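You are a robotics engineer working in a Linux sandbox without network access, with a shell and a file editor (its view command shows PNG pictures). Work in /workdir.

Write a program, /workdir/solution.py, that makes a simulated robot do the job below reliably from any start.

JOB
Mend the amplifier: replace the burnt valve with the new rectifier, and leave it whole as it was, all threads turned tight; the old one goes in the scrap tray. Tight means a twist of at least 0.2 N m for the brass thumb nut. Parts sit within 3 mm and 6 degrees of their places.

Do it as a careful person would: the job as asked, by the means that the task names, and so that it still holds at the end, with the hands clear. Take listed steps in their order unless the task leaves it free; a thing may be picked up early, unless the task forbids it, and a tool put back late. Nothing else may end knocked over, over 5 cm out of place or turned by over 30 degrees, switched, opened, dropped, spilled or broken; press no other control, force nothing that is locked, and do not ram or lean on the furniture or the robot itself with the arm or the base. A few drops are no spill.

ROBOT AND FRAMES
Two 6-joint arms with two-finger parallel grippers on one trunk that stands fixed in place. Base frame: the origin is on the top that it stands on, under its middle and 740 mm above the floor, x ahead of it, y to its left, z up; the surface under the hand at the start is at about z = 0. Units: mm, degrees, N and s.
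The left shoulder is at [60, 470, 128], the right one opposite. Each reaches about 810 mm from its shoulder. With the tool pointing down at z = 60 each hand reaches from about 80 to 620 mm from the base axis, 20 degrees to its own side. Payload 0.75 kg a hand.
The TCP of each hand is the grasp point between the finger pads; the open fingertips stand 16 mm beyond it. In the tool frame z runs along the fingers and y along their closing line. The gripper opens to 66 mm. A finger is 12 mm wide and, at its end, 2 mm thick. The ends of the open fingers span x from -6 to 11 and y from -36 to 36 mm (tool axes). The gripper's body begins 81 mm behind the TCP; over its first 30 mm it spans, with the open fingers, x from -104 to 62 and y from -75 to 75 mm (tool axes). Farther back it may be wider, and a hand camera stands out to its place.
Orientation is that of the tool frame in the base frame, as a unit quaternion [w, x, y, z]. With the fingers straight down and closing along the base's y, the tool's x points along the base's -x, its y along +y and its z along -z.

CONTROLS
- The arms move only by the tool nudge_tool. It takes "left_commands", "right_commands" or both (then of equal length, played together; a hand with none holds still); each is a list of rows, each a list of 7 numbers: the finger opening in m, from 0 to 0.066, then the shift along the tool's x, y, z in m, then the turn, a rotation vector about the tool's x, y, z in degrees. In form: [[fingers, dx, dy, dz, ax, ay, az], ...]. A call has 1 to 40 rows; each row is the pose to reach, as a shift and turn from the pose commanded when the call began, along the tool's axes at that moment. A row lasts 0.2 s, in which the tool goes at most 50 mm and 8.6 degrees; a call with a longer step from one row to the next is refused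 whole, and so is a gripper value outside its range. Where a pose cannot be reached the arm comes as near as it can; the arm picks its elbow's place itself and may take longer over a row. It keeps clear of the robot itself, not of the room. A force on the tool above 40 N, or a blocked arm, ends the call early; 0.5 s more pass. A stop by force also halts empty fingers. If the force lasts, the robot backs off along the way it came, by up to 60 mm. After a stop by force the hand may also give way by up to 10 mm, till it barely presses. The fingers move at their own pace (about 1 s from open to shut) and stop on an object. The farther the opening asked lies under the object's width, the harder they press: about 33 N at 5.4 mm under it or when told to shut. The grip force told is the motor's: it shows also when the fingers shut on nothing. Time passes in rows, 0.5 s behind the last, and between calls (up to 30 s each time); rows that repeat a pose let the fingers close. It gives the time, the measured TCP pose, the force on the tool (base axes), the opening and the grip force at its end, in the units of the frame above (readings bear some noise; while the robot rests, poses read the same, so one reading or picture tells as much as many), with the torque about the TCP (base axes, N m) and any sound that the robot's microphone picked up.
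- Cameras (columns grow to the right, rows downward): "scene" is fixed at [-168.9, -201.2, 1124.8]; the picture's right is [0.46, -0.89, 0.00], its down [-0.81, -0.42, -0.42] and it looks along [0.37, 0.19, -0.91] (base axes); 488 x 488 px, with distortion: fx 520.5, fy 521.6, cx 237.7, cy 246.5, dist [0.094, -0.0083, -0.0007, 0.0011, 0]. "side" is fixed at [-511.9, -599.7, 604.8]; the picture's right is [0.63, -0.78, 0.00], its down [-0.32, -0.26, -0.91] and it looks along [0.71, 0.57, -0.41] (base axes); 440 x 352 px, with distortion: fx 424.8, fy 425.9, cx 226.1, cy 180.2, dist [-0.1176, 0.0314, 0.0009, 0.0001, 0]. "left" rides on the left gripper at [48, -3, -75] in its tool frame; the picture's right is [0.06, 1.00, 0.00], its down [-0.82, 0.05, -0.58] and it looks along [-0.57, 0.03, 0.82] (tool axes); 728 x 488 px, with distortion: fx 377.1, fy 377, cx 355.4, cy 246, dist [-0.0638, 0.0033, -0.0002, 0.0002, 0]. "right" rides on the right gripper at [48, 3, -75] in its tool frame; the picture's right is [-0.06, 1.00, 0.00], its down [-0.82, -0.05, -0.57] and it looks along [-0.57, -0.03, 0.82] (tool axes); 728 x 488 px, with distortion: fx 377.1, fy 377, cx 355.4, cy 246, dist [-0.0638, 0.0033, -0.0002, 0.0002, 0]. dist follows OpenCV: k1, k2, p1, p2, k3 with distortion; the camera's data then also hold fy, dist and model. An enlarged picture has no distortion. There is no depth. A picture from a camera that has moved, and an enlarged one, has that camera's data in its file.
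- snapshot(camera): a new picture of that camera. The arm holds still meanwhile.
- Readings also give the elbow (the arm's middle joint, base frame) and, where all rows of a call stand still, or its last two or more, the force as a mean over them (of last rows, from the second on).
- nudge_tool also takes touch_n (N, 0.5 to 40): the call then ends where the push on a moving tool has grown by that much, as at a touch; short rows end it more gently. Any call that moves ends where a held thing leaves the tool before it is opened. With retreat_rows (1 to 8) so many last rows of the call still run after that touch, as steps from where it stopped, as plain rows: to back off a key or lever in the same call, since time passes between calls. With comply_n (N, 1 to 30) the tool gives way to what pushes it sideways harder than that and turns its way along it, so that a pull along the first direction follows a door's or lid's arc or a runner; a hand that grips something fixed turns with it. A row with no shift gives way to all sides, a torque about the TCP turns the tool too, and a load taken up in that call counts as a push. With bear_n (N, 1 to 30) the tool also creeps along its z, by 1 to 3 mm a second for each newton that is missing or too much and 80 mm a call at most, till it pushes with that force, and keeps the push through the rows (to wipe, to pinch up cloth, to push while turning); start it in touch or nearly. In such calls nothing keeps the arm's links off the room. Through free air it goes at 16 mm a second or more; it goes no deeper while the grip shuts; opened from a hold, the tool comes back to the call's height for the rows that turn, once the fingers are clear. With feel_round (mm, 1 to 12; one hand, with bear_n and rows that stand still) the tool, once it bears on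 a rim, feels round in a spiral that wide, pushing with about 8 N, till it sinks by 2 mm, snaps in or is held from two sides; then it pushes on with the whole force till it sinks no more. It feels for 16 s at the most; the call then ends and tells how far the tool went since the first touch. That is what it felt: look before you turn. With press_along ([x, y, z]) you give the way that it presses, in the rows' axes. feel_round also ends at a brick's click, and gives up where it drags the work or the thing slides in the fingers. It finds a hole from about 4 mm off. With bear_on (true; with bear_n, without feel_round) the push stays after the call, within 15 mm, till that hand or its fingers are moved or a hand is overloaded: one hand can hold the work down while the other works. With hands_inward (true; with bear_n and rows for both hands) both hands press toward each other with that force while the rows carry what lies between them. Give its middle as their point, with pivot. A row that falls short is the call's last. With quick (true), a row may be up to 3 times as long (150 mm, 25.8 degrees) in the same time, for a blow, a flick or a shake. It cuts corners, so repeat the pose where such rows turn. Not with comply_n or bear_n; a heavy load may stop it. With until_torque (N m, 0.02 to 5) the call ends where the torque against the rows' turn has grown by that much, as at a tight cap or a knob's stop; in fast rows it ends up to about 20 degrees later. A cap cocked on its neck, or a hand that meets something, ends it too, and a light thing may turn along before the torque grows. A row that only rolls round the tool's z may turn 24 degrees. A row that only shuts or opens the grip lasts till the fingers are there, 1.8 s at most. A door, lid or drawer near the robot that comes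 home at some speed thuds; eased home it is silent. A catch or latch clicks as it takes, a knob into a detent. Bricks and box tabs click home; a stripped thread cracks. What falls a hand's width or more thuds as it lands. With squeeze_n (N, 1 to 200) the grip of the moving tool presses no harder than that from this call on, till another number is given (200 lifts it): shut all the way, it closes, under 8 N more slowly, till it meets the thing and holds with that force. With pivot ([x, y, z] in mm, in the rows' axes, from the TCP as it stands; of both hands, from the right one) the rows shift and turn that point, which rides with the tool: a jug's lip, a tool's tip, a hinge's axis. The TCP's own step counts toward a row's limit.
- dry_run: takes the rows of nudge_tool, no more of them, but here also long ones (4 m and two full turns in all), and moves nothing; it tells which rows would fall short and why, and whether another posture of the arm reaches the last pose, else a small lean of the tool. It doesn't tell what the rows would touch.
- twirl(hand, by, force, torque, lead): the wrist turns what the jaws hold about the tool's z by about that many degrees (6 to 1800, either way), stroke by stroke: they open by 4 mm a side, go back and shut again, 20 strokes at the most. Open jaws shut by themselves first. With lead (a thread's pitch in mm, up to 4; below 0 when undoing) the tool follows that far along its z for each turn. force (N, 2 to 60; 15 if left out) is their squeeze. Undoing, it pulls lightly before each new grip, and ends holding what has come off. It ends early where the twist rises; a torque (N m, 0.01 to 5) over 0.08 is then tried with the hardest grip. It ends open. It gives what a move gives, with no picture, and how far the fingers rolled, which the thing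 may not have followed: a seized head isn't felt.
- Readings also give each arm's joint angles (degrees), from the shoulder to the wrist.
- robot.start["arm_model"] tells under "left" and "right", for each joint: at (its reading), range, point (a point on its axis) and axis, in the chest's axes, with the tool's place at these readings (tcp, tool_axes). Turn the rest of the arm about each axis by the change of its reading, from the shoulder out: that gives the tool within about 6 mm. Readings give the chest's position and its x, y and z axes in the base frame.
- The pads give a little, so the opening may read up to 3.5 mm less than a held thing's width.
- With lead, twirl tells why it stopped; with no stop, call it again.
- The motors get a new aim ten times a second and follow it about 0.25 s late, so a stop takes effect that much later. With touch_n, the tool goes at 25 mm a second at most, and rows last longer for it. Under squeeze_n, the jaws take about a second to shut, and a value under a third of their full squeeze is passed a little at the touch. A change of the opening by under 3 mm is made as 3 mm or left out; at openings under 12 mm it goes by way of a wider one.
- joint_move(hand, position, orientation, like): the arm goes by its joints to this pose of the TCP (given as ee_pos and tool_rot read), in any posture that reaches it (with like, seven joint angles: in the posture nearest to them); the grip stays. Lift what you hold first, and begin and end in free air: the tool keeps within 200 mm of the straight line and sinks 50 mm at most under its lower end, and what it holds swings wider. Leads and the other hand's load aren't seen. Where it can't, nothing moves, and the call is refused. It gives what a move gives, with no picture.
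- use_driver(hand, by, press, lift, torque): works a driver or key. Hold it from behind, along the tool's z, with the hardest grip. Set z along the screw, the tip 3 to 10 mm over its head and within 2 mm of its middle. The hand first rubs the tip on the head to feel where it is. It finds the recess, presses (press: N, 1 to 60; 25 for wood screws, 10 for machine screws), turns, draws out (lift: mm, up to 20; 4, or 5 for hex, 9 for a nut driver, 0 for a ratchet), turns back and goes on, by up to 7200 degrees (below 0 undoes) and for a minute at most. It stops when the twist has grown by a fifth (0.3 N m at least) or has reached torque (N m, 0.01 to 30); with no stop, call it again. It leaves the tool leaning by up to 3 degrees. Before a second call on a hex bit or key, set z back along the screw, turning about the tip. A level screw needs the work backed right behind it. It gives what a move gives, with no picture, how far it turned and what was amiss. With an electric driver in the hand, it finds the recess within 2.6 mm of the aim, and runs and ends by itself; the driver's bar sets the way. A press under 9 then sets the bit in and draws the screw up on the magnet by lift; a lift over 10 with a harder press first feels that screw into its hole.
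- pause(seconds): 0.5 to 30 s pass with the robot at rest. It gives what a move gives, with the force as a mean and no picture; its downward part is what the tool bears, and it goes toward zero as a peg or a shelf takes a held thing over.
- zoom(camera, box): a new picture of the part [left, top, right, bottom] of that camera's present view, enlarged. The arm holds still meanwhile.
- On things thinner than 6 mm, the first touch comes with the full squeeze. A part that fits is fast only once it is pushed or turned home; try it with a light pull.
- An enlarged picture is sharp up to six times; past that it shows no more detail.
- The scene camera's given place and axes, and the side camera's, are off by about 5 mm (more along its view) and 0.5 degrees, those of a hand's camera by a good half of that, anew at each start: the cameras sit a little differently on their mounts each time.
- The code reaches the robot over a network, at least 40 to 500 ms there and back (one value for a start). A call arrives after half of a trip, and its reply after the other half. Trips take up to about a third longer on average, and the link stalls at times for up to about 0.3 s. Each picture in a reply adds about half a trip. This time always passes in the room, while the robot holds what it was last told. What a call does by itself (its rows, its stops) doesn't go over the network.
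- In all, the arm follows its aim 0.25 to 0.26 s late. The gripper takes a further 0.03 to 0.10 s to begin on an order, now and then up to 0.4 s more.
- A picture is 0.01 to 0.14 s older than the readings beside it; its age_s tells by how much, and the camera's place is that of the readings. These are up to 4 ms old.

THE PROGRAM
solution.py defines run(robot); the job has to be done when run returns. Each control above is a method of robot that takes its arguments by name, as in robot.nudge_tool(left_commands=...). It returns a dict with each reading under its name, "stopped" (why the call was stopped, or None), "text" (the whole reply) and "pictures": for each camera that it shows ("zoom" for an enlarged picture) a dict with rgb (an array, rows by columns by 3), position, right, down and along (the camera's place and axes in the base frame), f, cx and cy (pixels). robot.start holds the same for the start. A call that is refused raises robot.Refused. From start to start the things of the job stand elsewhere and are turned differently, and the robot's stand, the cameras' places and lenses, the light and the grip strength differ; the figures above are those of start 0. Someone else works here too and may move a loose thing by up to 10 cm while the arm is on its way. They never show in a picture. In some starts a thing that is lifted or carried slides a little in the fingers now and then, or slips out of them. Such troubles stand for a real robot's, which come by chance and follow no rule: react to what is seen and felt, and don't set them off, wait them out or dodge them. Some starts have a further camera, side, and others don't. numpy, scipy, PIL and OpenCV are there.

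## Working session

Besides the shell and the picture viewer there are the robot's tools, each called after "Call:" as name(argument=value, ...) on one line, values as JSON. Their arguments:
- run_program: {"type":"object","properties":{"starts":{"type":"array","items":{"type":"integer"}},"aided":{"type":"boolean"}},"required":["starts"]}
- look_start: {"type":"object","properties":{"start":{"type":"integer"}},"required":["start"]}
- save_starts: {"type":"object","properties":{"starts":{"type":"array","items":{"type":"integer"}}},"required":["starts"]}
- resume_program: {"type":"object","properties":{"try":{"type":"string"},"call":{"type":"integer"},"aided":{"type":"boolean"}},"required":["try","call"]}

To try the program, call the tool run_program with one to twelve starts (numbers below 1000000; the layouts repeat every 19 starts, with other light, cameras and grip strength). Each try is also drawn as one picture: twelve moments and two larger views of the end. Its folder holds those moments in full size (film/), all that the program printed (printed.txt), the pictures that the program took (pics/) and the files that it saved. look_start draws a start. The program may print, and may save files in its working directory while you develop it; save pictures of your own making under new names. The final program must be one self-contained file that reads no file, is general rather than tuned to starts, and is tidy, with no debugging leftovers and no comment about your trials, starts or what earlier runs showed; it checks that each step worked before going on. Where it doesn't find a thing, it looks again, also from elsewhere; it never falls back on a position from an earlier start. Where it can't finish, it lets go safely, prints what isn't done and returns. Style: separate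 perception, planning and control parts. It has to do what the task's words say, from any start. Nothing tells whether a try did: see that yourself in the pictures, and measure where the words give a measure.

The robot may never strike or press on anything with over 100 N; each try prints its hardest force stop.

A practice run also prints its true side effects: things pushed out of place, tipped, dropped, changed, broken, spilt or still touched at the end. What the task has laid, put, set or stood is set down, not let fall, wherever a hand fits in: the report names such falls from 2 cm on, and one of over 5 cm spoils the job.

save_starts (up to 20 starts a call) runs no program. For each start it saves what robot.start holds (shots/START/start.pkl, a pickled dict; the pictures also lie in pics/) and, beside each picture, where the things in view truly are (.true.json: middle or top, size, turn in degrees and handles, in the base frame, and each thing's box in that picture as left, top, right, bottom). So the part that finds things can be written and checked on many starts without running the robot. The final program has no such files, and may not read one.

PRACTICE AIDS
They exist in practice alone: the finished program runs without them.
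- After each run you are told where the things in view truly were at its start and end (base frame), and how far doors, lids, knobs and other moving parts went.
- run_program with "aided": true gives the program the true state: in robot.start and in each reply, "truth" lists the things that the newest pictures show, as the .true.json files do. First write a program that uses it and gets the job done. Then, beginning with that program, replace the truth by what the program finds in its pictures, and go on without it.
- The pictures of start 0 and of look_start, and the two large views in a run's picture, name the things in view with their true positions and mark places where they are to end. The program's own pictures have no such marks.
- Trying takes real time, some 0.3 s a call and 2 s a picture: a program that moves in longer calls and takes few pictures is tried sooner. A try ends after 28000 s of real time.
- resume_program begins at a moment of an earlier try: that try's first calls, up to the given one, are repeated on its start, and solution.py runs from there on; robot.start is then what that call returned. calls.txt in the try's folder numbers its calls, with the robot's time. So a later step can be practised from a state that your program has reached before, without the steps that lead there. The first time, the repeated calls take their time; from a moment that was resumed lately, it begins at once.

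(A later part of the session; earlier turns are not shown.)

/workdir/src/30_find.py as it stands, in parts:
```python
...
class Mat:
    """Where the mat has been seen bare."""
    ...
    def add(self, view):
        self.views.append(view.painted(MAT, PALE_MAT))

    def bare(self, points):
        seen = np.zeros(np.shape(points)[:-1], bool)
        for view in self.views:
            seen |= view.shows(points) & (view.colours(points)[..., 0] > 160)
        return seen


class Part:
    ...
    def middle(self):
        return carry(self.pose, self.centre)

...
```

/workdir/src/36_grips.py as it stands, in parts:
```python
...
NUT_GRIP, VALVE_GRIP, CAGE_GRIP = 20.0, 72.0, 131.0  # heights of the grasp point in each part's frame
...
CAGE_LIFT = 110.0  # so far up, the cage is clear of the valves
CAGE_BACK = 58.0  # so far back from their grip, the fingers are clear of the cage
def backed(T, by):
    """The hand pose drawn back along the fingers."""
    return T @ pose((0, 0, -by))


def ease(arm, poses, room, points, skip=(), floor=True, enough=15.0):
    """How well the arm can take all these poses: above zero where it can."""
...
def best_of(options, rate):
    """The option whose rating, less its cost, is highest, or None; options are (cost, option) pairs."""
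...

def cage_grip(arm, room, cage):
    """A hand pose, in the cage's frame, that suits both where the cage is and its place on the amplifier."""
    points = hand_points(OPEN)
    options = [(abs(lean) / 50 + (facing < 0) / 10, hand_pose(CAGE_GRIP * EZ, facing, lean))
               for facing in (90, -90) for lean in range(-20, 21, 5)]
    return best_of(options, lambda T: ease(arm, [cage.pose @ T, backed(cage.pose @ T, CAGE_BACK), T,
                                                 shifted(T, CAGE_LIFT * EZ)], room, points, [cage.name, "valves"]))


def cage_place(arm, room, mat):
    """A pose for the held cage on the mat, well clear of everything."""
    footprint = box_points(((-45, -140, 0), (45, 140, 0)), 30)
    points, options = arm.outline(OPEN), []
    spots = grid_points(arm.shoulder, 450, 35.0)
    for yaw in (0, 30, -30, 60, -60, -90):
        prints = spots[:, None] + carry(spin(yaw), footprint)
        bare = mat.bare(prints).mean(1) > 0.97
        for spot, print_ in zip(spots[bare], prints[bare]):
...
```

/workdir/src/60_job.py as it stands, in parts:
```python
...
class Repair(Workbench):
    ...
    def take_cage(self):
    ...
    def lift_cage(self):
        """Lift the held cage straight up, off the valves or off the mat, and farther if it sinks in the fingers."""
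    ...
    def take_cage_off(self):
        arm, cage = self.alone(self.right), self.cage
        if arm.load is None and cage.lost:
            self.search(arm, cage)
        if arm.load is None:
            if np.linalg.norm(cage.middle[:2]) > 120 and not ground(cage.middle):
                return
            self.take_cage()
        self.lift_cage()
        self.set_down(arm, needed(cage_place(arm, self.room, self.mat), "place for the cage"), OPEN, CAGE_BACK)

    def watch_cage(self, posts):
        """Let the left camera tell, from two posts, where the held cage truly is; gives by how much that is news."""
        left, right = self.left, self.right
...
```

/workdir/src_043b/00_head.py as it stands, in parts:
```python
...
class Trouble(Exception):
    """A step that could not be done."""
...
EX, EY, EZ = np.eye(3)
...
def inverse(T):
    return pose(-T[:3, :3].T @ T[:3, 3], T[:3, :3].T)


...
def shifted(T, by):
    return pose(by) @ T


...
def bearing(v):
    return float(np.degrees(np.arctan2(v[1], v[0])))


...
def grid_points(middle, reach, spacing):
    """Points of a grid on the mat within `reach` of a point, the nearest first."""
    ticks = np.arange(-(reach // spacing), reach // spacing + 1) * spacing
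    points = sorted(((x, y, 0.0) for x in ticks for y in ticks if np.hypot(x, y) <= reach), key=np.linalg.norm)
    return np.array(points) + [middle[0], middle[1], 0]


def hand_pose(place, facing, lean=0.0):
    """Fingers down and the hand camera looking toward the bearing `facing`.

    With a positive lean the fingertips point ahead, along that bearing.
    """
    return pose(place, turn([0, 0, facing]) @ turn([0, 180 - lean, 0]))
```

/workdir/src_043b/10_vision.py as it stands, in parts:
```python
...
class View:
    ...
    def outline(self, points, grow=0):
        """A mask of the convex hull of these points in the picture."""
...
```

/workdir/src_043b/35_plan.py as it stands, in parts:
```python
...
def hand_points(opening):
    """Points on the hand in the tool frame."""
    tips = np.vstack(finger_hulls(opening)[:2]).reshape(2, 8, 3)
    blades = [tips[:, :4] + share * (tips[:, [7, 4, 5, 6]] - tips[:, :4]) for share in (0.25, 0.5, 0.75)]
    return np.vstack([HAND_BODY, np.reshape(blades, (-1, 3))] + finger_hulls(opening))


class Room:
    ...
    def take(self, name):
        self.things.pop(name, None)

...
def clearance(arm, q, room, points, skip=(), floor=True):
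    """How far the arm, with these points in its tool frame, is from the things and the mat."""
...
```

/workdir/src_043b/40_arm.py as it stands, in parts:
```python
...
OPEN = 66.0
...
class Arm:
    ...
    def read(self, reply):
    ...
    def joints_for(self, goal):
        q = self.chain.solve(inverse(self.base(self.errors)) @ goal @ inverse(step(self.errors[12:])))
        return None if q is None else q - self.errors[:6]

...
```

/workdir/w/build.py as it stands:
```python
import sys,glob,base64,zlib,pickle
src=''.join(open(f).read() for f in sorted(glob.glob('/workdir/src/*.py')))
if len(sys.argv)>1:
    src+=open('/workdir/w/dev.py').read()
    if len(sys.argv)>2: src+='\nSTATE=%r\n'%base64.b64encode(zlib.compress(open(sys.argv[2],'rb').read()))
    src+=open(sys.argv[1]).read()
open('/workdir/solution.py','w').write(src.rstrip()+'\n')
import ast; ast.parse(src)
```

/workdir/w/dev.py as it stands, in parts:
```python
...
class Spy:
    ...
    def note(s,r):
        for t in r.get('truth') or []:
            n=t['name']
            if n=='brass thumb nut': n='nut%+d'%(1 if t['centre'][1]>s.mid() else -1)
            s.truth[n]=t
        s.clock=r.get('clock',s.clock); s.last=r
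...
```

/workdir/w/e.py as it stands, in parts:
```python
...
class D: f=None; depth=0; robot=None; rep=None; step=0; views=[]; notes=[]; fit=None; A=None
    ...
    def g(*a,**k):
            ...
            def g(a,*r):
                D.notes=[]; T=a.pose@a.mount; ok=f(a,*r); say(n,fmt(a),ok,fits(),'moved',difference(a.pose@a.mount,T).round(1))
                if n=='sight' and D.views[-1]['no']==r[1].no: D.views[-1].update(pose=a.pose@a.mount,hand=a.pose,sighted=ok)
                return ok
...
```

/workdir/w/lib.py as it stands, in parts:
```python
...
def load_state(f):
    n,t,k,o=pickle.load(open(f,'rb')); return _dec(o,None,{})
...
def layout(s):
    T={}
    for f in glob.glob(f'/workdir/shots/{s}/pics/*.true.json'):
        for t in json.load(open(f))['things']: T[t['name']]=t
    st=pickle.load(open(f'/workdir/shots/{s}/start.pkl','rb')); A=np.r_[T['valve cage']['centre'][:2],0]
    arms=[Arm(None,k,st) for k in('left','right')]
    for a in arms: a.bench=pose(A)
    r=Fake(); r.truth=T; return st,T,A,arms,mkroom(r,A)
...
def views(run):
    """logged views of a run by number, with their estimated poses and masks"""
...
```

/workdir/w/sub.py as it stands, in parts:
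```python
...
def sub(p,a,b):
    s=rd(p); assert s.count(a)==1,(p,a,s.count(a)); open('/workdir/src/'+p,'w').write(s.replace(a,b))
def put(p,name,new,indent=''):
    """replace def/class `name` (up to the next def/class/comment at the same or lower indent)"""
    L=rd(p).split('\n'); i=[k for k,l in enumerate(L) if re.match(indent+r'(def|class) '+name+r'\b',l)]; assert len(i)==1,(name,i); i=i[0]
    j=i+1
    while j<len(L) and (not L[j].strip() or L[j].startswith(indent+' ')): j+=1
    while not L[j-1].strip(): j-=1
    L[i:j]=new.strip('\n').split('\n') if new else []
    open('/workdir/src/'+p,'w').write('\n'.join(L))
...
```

```bash
cd /workdir && export OMP_NUM_THREADS=1; sed -n '/^class Ways/,$p' src/35_plan.py; grep -n "cage_place\|cage_grip" runs/045_start84/log.txt | cut -c1-200; sed -n '/STEP 7/,$p' runs/045_start84/log.txt | cut -c1-200 | head -62; ls runs/045_start84/st_*
```

```text
class Ways:
    """Ways for an arm, with these points in its tool frame, from where it is to a goal."""

    def __init__(self, arm, goal, room, points):
        self.arm, self.room, self.points = arm, room, points
        self.start, self.goal = arm.pose, goal
        self.first, self.last = arm.q, arm.joints_for(goal)
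        self.margin, self.ends = 25.0, None
        if arm.chain.room(self.last) >= 0 and self.gap(self.last) > 0:
            self.ends = [(self.start[:3, 3], self.gap(self.first) - 2), (goal[:3, 3], self.gap(self.last) - 2)]

    def gap(self, q):
        return clearance(self.arm, q, self.room, self.points)

    def clear(self, q):
        """Whether a posture keeps the margin; near a tight end, less will do."""
        place = self.arm.true_pose(q)[:3, 3]
        return self.gap(q) >= min([self.margin] + [gap + 0.15 * np.linalg.norm(place - end) for end, gap in self.ends])

    def through(self, stops):
        """The path through these postures, or None if it is not clear."""
        if not all(self.arm.chain.room(q) >= 0 and self.clear(q) for q in stops[1:-1]):
            return None
        path = [q for a, b in zip(stops, stops[1:]) for q in joint_line(self.arm, a, b)]
        halves = [(q + p) / 2 for q, p in zip(path, [stops[0]] + path)]
        return path if all(map(self.clear, halves[2::5] + path + halves)) else None

    def raised(self, T, by, aside=(0, 0)):
        """The posture of the pose lifted; where that is out of reach, leaning outward as well."""
        outward = np.cross(unit((T[:3, 3] - self.arm.shoulder) * [1, 1, 0]), EZ)
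        for lean in (0, 10, 20, 35):
            q = self.arm.joints_for(pose(T[:3, 3] + np.r_[aside, by], turn(outward * lean) @ T[:3, :3]))
            if self.arm.chain.room(q) >= 0:
                return q
        return None

    def detours(self):
        """The plain ways: straight, over the top, and drawn in toward the shoulder."""
        ends, highest = (self.start, self.goal), max(self.start[2, 3], self.goal[2, 3])
        yield []
        for rise in (30, 60, 100, 150, 200):
            yield [self.raised(T, rise) for T in ends]
            yield [self.raised(T, max(highest + rise - 30 - T[2, 3], 5)) for T in ends]
        inward = [(self.arm.shoulder - T[:3, 3])[:2] for T in ends]
        for radius, rise in itertools.product((330, 270, 220), (10, 60)):
            up, down = (self.raised(T, rise) for T in ends)
            a, b = (self.raised(T, highest + rise - T[2, 3], way - radius * unit(way)) for T, way in zip(ends, inward))
            yield from ([up, b], [a, down], [up, a, b], [a, b, down])

    def plain(self):
        paths = (self.through([self.first] + vias + [self.last]) for vias in self.detours())
        return self.ends and next(filter(None, paths), None)

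    def grow(self, branches, q):
        """Lengthen the nearest branch of a tree toward a posture, as far as that is clear."""
        branch = min(branches, key=lambda branch: np.linalg.norm((branch[-1] - q) * [2, 2, 2, 1, 1, 0.5]))
        line = list(itertools.takewhile(self.clear, joint_line(self.arm, branch[-1], q, 20.0, 4.0)))
        branches += [branch + [stop] for stop in line[::-5][::-1]]
        return branches[-1] if line else branch

    def winding(self, tries=400):
        """A path found by random trees that grow from both ends, or None."""
        chance, trees = np.random.default_rng(0), ([[self.first]], [[self.last]])
        for k in range(tries if self.ends else 0):
            self.margin = np.interp(k, (tries / 4, tries / 2), (25.0, 12.0))
            mine, others = trees[k % 2], trees[1 - k % 2]
            around = self.arm.true_pose(mine[chance.integers(len(mine))][-1])
            T = pose(around[:3, 3], blend(self.start, self.goal, chance.random())[:3, :3]) @ spin(chance.normal() * 25)
            q = self.raised(T, min(chance.normal(25, 60), 420 - T[2, 3]), chance.normal(size=2) * 80)
            if q is not None:
                branch = self.grow(mine, q)
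                met = self.grow(others, branch[-1])
                if np.allclose(met[-1], branch[-1]):
                    return self.shortened((branch + met[-2::-1])[::1 - 2 * (k % 2)])
        return None

    def shortened(self, stops):
        """The path through these postures, less those that can be left out."""
        path, here = [], 0
        while here < len(stops) - 1:
            there = next((k for k in range(len(stops) - 1, here + 1, -1) if self.through([stops[here], stops[k]])),
                         here + 1)
            path, here = path + joint_line(self.arm, stops[here], stops[there], 20.0, 4.0), there
        return path
293: 135   550   =cage_grip R  valve cage -> T([  0.   0. 131.] b-90.0 z[ 0. 10. -1.])  
329: 154   576 =cage_place R   -> T([-271.2 -148.6  -50. ] b0.0 z[0. 0. 1.])  
650: 298   819   =cage_grip R  valve cage -> T([  0.   0. 131.] b-90.0 z[ 0. 10. -1.])  
773: 356   902  =cage_place R   -> T([-271.7 -183.6  -50. ] b0.0 z[0. 0. 1.])  
 294   807 #### STEP 7 put the cage back
 294   807 >rest  L
 294   807  >travel  L T([118.2 382.7 350. ] b-179.8 z[ 0.  0. -1.])
 295   812   . l [113.4 385.4 350.3] z [-0.3 -1.1] f0.6 F [ 3.3 -1.2  4.2] Tz 0.06 w 66.1 gf 0.1 
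 295   812 >take_cage 
 295   812  >look_at  R [-272.1 -149.8   53.9] 280 90.44
 295   812   >travel  R T([-265.2 -219.5  238.2] b-89.6 z[-0.1 11.9 -1. ]) 66.00
 296   817    . r [-188.6 -201.1  344.4] z [3.2 9. ] f81.1 F [ 4.1 -5.7 -5.5] Tz 0.07 w 66.1 gf 0.0 
 297   819    . r [-267.7 -218.4  238.9] z [ 0. 12.] f90.8 F [-4.   6.3  2.5] Tz 0.13 w 66.1 gf 0.0 
 298   819   pic 54 right 
 298   819   sight R True 0.93/95 moved [ 0.2 -0.   0.2  0.  -0.1  0.1]
 298   819  =look_at -> pic54  
 298   819  =spot  valve cage pic54 -> True mid [-271.1 -151.9   55. ] true [-271. -151.   53.] yaw -89.0 tilt 0 
 298   819    fits 1.00/146
 298   819  >approach  R valve cage  58.00 48
 298   819   =cage_grip R  valve cage -> T([  0.   0. 131.] b-90.0 z[ 0. 10. -1.])  
 298   819   >travel  R T([-270.9 -160.6  140.2] b-89.2 z[-0.2  9.  -1. ]) 66.00
 299   821    . r [-270.8 -160.5  141.1] z [-0.3  9.1] f90.5 F [-1.5 -0.3  2.6] Tz -0.08 w 66.1 gf 0.0 
 300   821   pic 55 right 
 300   821   sight R False 0.55/6 0.55/6 moved [0. 0. 0. 0. 0. 0.]
 300   821   =spot  valve cage pic55 -> True mid [-271.6 -150.8   54.2] true [-271. -151.   53.] yaw -89.0 tilt 0 
 300   821     fits 1.00/102
 300   821   >settle R T([-271.3 -158.9  129.5] b-89.3 z[-0.3  9.8 -1. ]) within=0.70
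 301   823    . r [-270.1 -158.1  130.6] z [0.  9.8] f90.3 F [-0.5  1.4  2.6] Tz 0.06 w 66.1 gf 0.0 
 302   824    . r [-270.9 -158.6  129.7] z [-0.2  9.6] f90.8 F [-1.2  1.6  3.7] Tz -0.09 w 66.1 gf 0.1 
 302   824   =settle -> 0.48  
 303   824   pic 56 right 
 303   824   =stays valve cage pic56 -> True  
 304   827   . r [-273.4 -150.1   83.1] z [-0.7  9.7] f90.7 F [-1.5  0.9  2.3] Tz -0.07 w 66.1 gf 0.0 
 304   827  =approach -> T([-271.5 -150.7   82.2] b-89.3 z[-0.3  9.8 -1. ])  
 304   827  >settle R T([-271.5 -150.7   82.2] b-89.3 z[-0.3  9.8 -1. ]) within=0.80
 305   828   . r [-272.  -150.7   81.5] z [-0.2  9.6] f90.9 F [-0.2  0.8  2.4] Tz -0.05 w 66.1 gf 0.1 
 305   828  =settle -> 0.46  
 305   828  >grasp  R valve cage
 306   830   . r [-271.5 -150.7   81.2] z [-0.2  9.6] f90.9 F [-3.5  1.8  5.9] Tz -0.14 w 53.6 gf 32.7 
 306   830 >lift_cage 
 307   832  . r [-269.9 -153.2  106.2] z [0.3 8.8] f91.4 F [ 0.8 -0.9 -6. ] Tz 0.03 w 53.6 gf 32.9 
 308   832  pic 57 right 
 308   832  sight R False 0.33/1 0.50/1 moved [0. 0. 0. 0. 0. 0.]
 308   832  >check_hold  R pic57
 308   832  =check_hold -> None held T([ 24.3  -0.6 150.4] b-89.4 z[-9.1  0.3 -1. ]) at T([-268.3 -154.3  -45.7] b0.6 z[-0.7  0.3  1. ]) 
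 308   832    fits 0.39/40 0.41/41 0.30/31 0.38/39 0.39/39 0.26/28 0.87/87 0.87/87 0.88/88 0.87/87 0.38/37 0.09/9
 309   835  . r [-269.8 -152.9  133.2] z [0.4 8.6] f91.5 F [ 0.   0.2 -5.8] Tz -0.10 w 53.6 gf 32.4 
 310   835  pic 58 right 
 310   835  sight R False 0.33/4 0.33/4 moved [0. 0. 0. 0. 0. 0.]
 310   835  >check_hold  R pic58
 310   835  =check_hold -> None held T([ 24.3  -0.6 150.4] b-89.4 z[-9.1  0.3 -1. ]) at T([-267.6 -154.5  -18.2] b0.8 z[-0.9  0.5  1. ]) 
 310   835    fits 0.88/88 0.88/88 0.88/88 0.14/14 0.88/88 0.88/88 0.88/88
 310   835 >travel  L T([-121.1  233.5  228.5] b135.0 z[ 26.  -26.   -0.8]) 66.00
 311   840  . l [-117.2  236.8  228.4] z [ 26.2 -25.7] f-45.0 F [-2.4 -3.5  2.8] Tz 0.02 w 66.1 gf 0.1 
 312   840 pic 59 left 
 312   840 sight L True 0.90/418 moved [ 0.2 -0.3  0.3 -0.2  0.  -0. ]
 312   840 >travel  R T([  0.1   0.1 265.3] b-89.4 z[-0.4  9.1 -1. ])
 312   840  =winding <<run_path>.Ways object at 0x7f4abf698eb0> -> None  
 312   840  !! TROUBLE found no clear way for the right arm
 312   840 RECOVER 312: found no clear way for the right arm @put_cage_on>travel>needed
 313   842 . l [-117.   236.1  228.7] z [ 26.1 -26. ] f-45.0 F [-2.7 -2.6  2.7] Tz 0.09 w 66.1 gf 0.1 
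 314   844 . l [-117.8  235.8  227.4] z [ 26.4 -25.9] f-45.4 F [0.2 0.2 0.4] Tz 0.00 w 66.1 gf 0.1 
 315   845 . l [-117.8  235.8  227.4] z [ 26.4 -25.9] f-45.4 F [ 0.5  0.4 -0.2] Tz -0.02 w 66.1 gf 0.1 
 316   846 . l [-119.3  234.7  257.1] z [ 27.1 -25.9] f-46.3 F [ 3.3  1.  -4.3] Tz -0.04 w 66.1 gf 0.1 
 316   846 . r [-270.2 -152.1  136.1] z [0.3 8.8] f91.5 F [-0.3 -0.3 -4.8] Tz -0.03 w 53.6 gf 32.7 
 317   848 . r [-269.9 -152.6  137.1] z [0.3 8.6] f91.4 F [ 1.6 -4.8 -3.6] Tz 0.01 w 53.6 gf 32.9 
runs/045_start84/st_0000_step0.pkl
runs/045_start84/st_0002_step1.pkl
runs/045_start84/st_0021_step2.pkl
runs/045_start84/st_0048_lift_nut.pkl
runs/045_start84/st_0051_set_down.pkl
runs/045_start84/st_0068_step3.pkl
runs/045_start84/st_0113_lift_nut.pkl
runs/045_start84/st_0116_set_down.pkl
runs/045_start84/st_0131_step4.pkl
runs/045_start84/st_0131_take_cage.pkl
runs/045_start84/st_0133_search.pkl
runs/045_start84/st_0154_set_down.pkl
runs/045_start84/st_0171_step5.pkl
runs/045_start84/st_0174_take_standing.pkl
runs/045_start84/st_0191_pull_out.pkl
runs/045_start84/st_0200_lay_down.pkl
runs/045_start84/st_0213_step6.pkl
runs/045_start84/st_0214_take_lying.pkl
runs/045_start84/st_0222_set_down.pkl
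runs/045_start84/st_0222_stand_up.pkl
runs/045_start84/st_0238_find_stripe.pkl
runs/045_start84/st_0253_take_standing.pkl
runs/045_start84/st_0267_plug_in.pkl
runs/045_start84/st_0294_step7.pkl
runs/045_start84/st_0295_take_cage.pkl
runs/045_start84/st_0319_recovered.pkl
runs/045_start84/st_0328_recovered.pkl
runs/045_start84/st_0337_recovered.pkl
runs/045_start84/st_0346_recovered.pkl
runs/045_start84/st_0355_recovered.pkl
runs/045_start84/st_0356_set_down.pkl
runs/045_start84/st_0373_end.pkl
```

```bash
cd /workdir && export OMP_NUM_THREADS=1 && cat > /tmp/v9.py <<'E'
exec(open('/workdir/w/lib.py').read())
r=load_state('runs/045_start84/st_0319_recovered.pkl'); a=r.right
print(a.chain.ranges if hasattr(a.chain,'ranges') else [k for k in vars(a.chain)])
for z in (80,90,100,113,125):
    T=shifted(inverse(a.held),z*EZ); q=a.joints_for(T); print(z,T[:3,3].round(),None if q is None else q.round(),a.chain.room(q), None if q is None else clearance(a,q,r.room,a.outline()))
for s in (8,0,1,2,15):
  st,Tr,A,arms,room=layout(s); a=arms[1]; print(s,A)
  for facing in (90,-90):
    print(facing,[(lean,next((z for z in range(200,380,5) if a.chain.room(a.joints_for(hand_pose(z*EZ,facing,lean)))<0),None)) for lean in range(-20,21,5)])
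E
python3 /tmp/v9.py; grep -h "cage_grip" runs/04[45]*/log.txt | awk '{print $(NF-4),$(NF-3),$(NF-2),$(NF-1),$NF}' | sort | uniq -c
```

```text
['chest', 'zero', 'limits', 'axes', 'points', 'tool']
80 [  0.   0. 232.] [84. 34. 39. -3. 99. -8.] 19.3188905517289 0.0
90 [  0.   0. 242.] [ 84.  36.  35.  -3. 102.  -8.] 14.939628443105036 0.0
100 [  0.   0. 252.] [ 84.  38.  29.  -3. 106.  -8.] 9.409427572605537 3.999959653129565
113 [  0.   0. 265.] [ 84.  43.  16.  -3. 114.  -8.] -4.098443460417526 16.999585211722206
125 [  0.   0. 277.] None -1.0 None
8 [115.  60.   0.]
90 [(-20, 200), (-15, 200), (-10, 200), (-5, 200), (0, 215), (5, 245), (10, 275), (15, 300), (20, 330)]
-90 [(-20, 320), (-15, 295), (-10, 265), (-5, 235), (0, 200), (5, 200), (10, 200), (15, 200), (20, 200)]
0 [165. -40.   0.]
90 [(-20, 235), (-15, 265), (-10, 290), (-5, 315), (0, 335), (5, 360), (10, None), (15, None), (20, None)]
-90 [(-20, None), (-15, None), (-10, None), (-5, 360), (0, 335), (5, 315), (10, 290), (15, 265), (20, 235)]
1 [115.  60.   0.]
90 [(-20, 200), (-15, 200), (-10, 200), (-5, 200), (0, 215), (5, 245), (10, 275), (15, 300), (20, 330)]
-90 [(-20, 320), (-15, 290), (-10, 260), (-5, 225), (0, 200), (5, 200), (10, 200), (15, 200), (20, 200)]
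2 [115.  10.   0.]
90 [(-20, 200), (-15, 215), (-10, 245), (-5, 270), (0, 295), (5, 315), (10, 340), (15, 360), (20, None)]
-90 [(-20, None), (-15, 360), (-10, 340), (-5, 315), (0, 295), (5, 270), (10, 245), (15, 215), (20, 200)]
15 [215.  60.   0.]
90 [(-20, 200), (-15, 200), (-10, 200), (-5, 200), (0, 200), (5, 210), (10, 245), (15, 270), (20, 300)]
-90 [(-20, 300), (-15, 275), (-10, 245), (-5, 210), (0, 200), (5, 200), (10, 200), (15, 200), (20, 200)]
      8 b-90.0 z[ 0. 0. -1.])
     27 b-90.0 z[ 0. 10. -1.])
      1 b-90.0 z[ 0. 5. -1.])
      2 z[ 0. 14.8 -1. ])
```

```bash
cd /workdir && export OMP_NUM_THREADS=1 && cat > /tmp/ed.py <<'E'
exec(open('/workdir/w/sub.py').read())
put('36_grips.py','cage_grip','''def cage_grip(arm, room, cage):
    """A hand pose, in the cage's frame, that suits both where the cage is and its place on the amplifier.

    If it can, it leaves the arm reach to spare for a cage that sinks in the fingers.
    """
    points = hand_points(OPEN)
    options = [(abs(lean) / 80 + (facing < 0) / 10 + (not spare) / 2, (hand_pose(CAGE_GRIP * EZ, facing, lean), spare))
               for facing, lean, spare in itertools.product((90, -90), range(-20, 21, 5), (25, 0))]

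    def rate(option):
        T, spare = option
        poses = [cage.pose @ T, backed(cage.pose @ T, CAGE_BACK), T, shifted(T, (CAGE_LIFT + spare) * EZ)]
        return ease(arm, poses, room, points, [cage.name, "valves"])

    best = best_of(options, rate)
    return best and best[0]
''',0) if 0 else None
E
cat w/sub.py
```

```text
import re
def rd(p): return open('/workdir/src/'+p).read()
def sub(p,a,b):
    s=rd(p); assert s.count(a)==1,(p,a,s.count(a)); open('/workdir/src/'+p,'w').write(s.replace(a,b))
def put(p,name,new,indent=''):
    """replace def/class `name` (up to the next def/class/comment at the same or lower indent)"""
    L=rd(p).split('\n'); i=[k for k,l in enumerate(L) if re.match(indent+r'(def|class) '+name+r'\b',l)]; assert len(i)==1,(name,i); i=i[0]
    j=i+1
    while j<len(L) and (not L[j].strip() or L[j].startswith(indent+' ')): j+=1
    while not L[j-1].strip(): j-=1
    L[i:j]=new.strip('\n').split('\n') if new else []
    open('/workdir/src/'+p,'w').write('\n'.join(L))
M='    '
```

```bash
cd /workdir && export OMP_NUM_THREADS=1 && cat > /tmp/ed.py <<'E'
exec(open('/workdir/w/sub.py').read())
put('36_grips.py','cage_grip','''def cage_grip(arm, room, cage):
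    """A hand pose, in the cage's frame, that suits both where the cage is and its place on the amplifier.

    If it can, it leaves the arm reach to spare for a cage that sinks in the fingers.
    """
    points = hand_points(OPEN)
    options = [(abs(lean) / 50 + (facing < 0) / 10, hand_pose(CAGE_GRIP * EZ, facing, lean))
               for facing in (90, -90) for lean in range(-20, 21, 5)]

    def rate(T):
        poses = [cage.pose @ T, backed(cage.pose @ T, CAGE_BACK), T, shifted(T, CAGE_LIFT * EZ)]
        spare = arm.chain.room(arm.joints_for(shifted(T, (CAGE_LIFT + 25) * EZ))) > 2
        return ease(arm, poses, room, points, [cage.name, "valves"]) * (1 if spare else 0.3)

    return best_of(options, rate)
''')
sub('60_job.py','''        self.lift_cage()
        posts =''','''        self.lift_cage()
        if inverse(arm.held)[2, 3] > CAGE_GRIP + 12:
            self.take_cage_off()
            raise Trouble("the cage sinks in the fingers")
        posts =''')
E
python3 /tmp/ed.py; cat > /tmp/v9.py <<'E'
exec(open('/workdir/w/lib.py').read())
for run in ('045_start84','045_start91','045_start78','044_start171','044_start79'):
  for f in sorted(glob.glob(f'runs/{run}/st_*take_cage.pkl')):
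    r=load_state(f); a=r.right; g=cage_grip(a,r.room,r.cage); print(run,r.cage.middle.round(),g[:3,2].round(2),bearing(g[:3,0]).round())
    if abs(r.cage.middle[0])<5:
        a.load=r.cage; a.held=inverse(g); r.room.take(r.cage.name); a.q=a.joints_for(shifted(g,110*EZ)); a.width=53; t=time.time(); p=cage_place(a,r.room,r.mat); print('   place',None if p is None else (p[:3,3].round(),bearing(p[:3,0]).round()),round(time.time()-t,1))
E
python3 /tmp/v9.py
```

```text
Traceback (most recent call last):
  File "/tmp/v9.py", line 4, in <module>
    r=load_state(f); a=r.right; g=cage_grip(a,r.room,r.cage); print(run,r.cage.middle.round(),g[:3,2].round(2),bearing(g[:3,0]).round())
                                                                                                               ^^^^^^^^^^^^^^^^^^^^^^
AttributeError: 'float' object has no attribute 'round'
```

```bash
cd /workdir && export OMP_NUM_THREADS=1 && sed -i 's/bearing(g\[:3,0\]).round()/round(bearing(g[:3,0]))/; s/bearing(p\[:3,0\]).round()/round(bearing(p[:3,0]))/' /tmp/v9.py && python3 /tmp/v9.py
```

```text
045_start84 [  0.   0. 103.] [ 0.    0.26 -0.97] -90
   place None 0.2
045_start84 [-272. -150.   54.] [ 0.    0.17 -0.98] -90
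045_start91 [  0.   0. 103.] [ 0.    0.26 -0.97] -90
   place None 0.2
045_start91 [-180. -250.   54.] [ 0.    0.26 -0.97] -90
045_start78 [  0.   0. 103.] [ 0.  0. -1.] -90
   place None 0.2
045_start78 [-269. -201.   53.] [ 0.  0. -1.] -90
044_start171 [  0.   0. 103.] [ 0.  0. -1.] -90
   place None 0.2
044_start171 [-241. -183.   54.] [ 0.  0. -1.] -90
044_start79 [  0.   0. 103.] [ 0.    0.26 -0.97] -90
   place None 0.2
044_start79 [-205. -248.   53.] [ 0.    0.26 -0.97] -90
```

```bash
cd /workdir && export OMP_NUM_THREADS=1 && cat > /tmp/v11.py <<'E'
exec(open('/workdir/w/lib.py').read())
r=load_state('runs/045_start84/st_0131_take_cage.pkl'); print(len(r.mat.views), r.mat.bare(grid_points((0,0),400,30)).mean())
E
python3 /tmp/v11.py; sed -n 1,36p w/dev.py | grep -n -i "mat" | cut -c1-240; grep -n "mat" w/e.py | cut -c1-200
```

```text
7 0.0
23:    if isinstance(o,Mat): return ('@mat',[(cv2.imencode('.png',(v.image[...,0]>200).astype(np.uint8)*255)[1].tobytes(),cv2.imencode('.png',v.blind.astype(np.uint8))[1].tobytes(),_enc(v,memo)) for v in o.views])
97:        say(traceback.format_exc()); print(traceback.format_exc()[-700:])
```

```bash
cd /workdir && export OMP_NUM_THREADS=1 && sed -i 's/v.image\[...,0\]>200/v.image[...,0]>160/' w/dev.py && cat > /tmp/v9.py <<'E'
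exec(open('/workdir/w/lib.py').read())
for run in ('045_start84','045_start91','045_start89','044_start79'):
    f=sorted(glob.glob(f'runs/{run}/st_*take_cage.pkl'))[0]
    r=load_state(f); a=r.right; g=cage_grip(a,r.room,r.cage); print(run,r.cage.middle.round(),g[:3,2].round(2),round(bearing(g[:3,0])))
    V=views(run); r.mat=Mat(); [r.mat.add(V[l['no']]) for l in V.L[:9]]
    q0=a.q; a.load=r.cage; a.held=inverse(g); r.room.take(r.cage.name); a.q=a.joints_for(shifted(g,110*EZ)); a.width=53; t=time.time(); p=cage_place(a,r.room,r.mat); print('   place',None if p is None else (p[:3,3].round(),round(bearing(p[:3,0]))),round(time.time()-t,1))
    a.load=None; r.note(r.cage,p); g=cage_grip(a,r.room,r.cage); print('   again',g[:3,2].round(2))
E
python3 /tmp/v9.py
```

```text
045_start84 [  0.   0. 103.] [ 0.    0.26 -0.97] -90
   place (array([-271., -149.,  -50.]), 0) 1.2
   again [ 0.    0.26 -0.97]
045_start91 [  0.   0. 103.] [ 0.    0.26 -0.97] -90
   place (array([-183., -251.,  -50.]), 60) 1.1
   again [ 0.    0.26 -0.97]
045_start89 [  0.   0. 103.] [ 0.    0.17 -0.98] -90
   place (array([-269., -177.,  -50.]), 0) 1.8
   again [ 0.    0.17 -0.98]
044_start79 [  0.   0. 103.] [ 0.    0.26 -0.97] -90
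   place (array([-206., -249.,  -50.]), 60) 1.2
   again [ 0.    0.26 -0.97]
```

```bash
cd /workdir && grep -H "RECOVER" runs/0[2-4]*_start*/log.txt | sed 's/runs\///; s/\/log.txt//; s/: .*RECOVER [0-9]*:/ /' | sort | uniq -c | cut -c1-170
```

```text
      3 023_start19  the fingers have missed the rectifier @put_rectifier_in>take_lying>grasp
      2 023_start19  the rectifier is nowhere to be seen @put_rectifier_in>search
      5 023_start20  found no place for the cage @take_cage_off>needed
      5 023_start26  the scrap tray has been moved @scrap_burnt_valve>lay_down
      5 023_start33  the rectifier does not stand where it was set down @put_rectifier_in>find_stripe
      2 024_start38  found no clear way for the left arm @put_rectifier_in>plug_in>travel>needed
      1 024_start38  the left hand was stopped in row 4 (left hand): the arm was blocked (hand on something outside); the commanded pose is now the measured one @put_rect
      1 024_start38  the left hand was stopped in row 5 (left hand): the arm was blocked (hand on something outside); the commanded pose is now the measured one @put_rect
      1 024_start38  the rectifier does not stand where it was set down @put_rectifier_in>find_stripe
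      5 024_start39  found no burnt valve @scrap_burnt_valve>needed
      5 024_start52  found no grip for the rectifier @put_rectifier_in>take_lying>approach>plan>needed
      4 025_start57  found no grip for the nut @put_nut_on>take_nut>approach>needed
      1 025_start57  the right thumb nut is not on its stud @put_nut_on>screw_down>nut_height
      1 025_start58  the rectifier does not go into its socket @put_rectifier_in>plug_in
      1 025_start58  the valve cage has slipped out of the fingers @put_cage_on>travel>follow>send>command
      5 025_start60  the fingers have missed the rectifier @put_rectifier_in>take_lying>grasp
      5 025_start61  the left camera does not make out the cage @put_cage_on>lower_cage>watch_cage
      1 025_start63  the fingers have missed the left thumb nut @put_nut_on>take_nut>grasp
      1 025_start63  the left thumb nut has slipped out of the fingers @put_nut_on>start_nut>travel>follow>send>command
      3 025_start63  the left thumb nut is nowhere to be seen @put_nut_on>search
      1 025_start63  the valve cage has slipped out of the fingers @take_cage_off>lift_cage>move>follow>send>command
      1 032_start60  the left thumb nut sits askew in the fingers @put_nut_on>start_nut
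      1 032_start65  the right thumb nut has slipped out of the fingers @take_nut_off>park_nut>set_down>travel>follow>send>command
      4 032_start67  found no clear way for the right arm @put_cage_on>travel>needed
      1 032_start67  the right hand was stopped in row 6 (right hand): the force on the tool passed its limit at 42 N (the readings are from after the stop); the commande
      1 032_start69  the right thumb nut has slipped out of the fingers @take_nut_off>unscrew>lift_nut>move>follow>send>command
      1 034_start67  the right thumb nut does not come tight @put_nut_on>tighten
      1 034_start74  the right thumb nut does not come tight @put_nut_on>tighten
      1 034_start75  the right thumb nut has slipped out of the fingers @put_nut_on>take_nut>move>follow>send>command
      5 034_start78  the right camera does not make out the amplifier @scrap_burnt_valve>find_burnt_valve><genexpr>><genexpr>>look_at>sight
      4 034_start79  found no cage in the left camera's views @put_cage_on>lower_cage>watch_cage>needed
      1 034_start83  found no cage in the left camera's views @put_cage_on>lower_cage>watch_cage>needed
      5 043_start112  found no cage in the left camera's views @put_cage_on>lower_cage>watch_cage>needed
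      1 043_start112  the left thumb nut has slipped out of the fingers @take_nut_off>park_nut>set_down>travel>follow>send>command
      1 043_start112  the right thumb nut has slipped out of the fingers @take_nut_off>park_nut>set_down>travel>follow>send>command
      1 043_start112  the valve cage has slipped out of the fingers @put_away>take_cage_off>set_down>travel>follow>send>command
      1 043_start144  the right thumb nut has slipped out of the fingers @put_nut_on>start_nut>travel>follow>send>command
      5 043_start171  the rectifier is nowhere to be seen @survey>search
      3 043_start78  found no grip for the nut @put_nut_on>take_nut>approach>needed
      1 043_start78  the right thumb nut is nowhere to be seen @put_nut_on>search
      1 043_start78  the right thumb nut is nowhere to be seen @put_nut_on>take_nut>approach>search
      4 044_start78  found no grip for the nut @put_nut_on>take_nut>approach>needed
      1 044_start78  the fingers have missed the right thumb nut @put_nut_on>take_nut>grasp
      5 045_start84  found no clear way for the right arm @put_cage_on>travel>needed
      1 045_start94  the right thumb nut has slipped out of the fingers @put_nut_on>take_nut>move>follow>send>command
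```

```bash
cd /workdir && export OMP_NUM_THREADS=1
python3 w/lint.py | grep -v "unused local\|undefined [ybf]"; awk 'length>120' src/*; python3 w/build.py w/e.py
```

```text
attrs never defined set()
```

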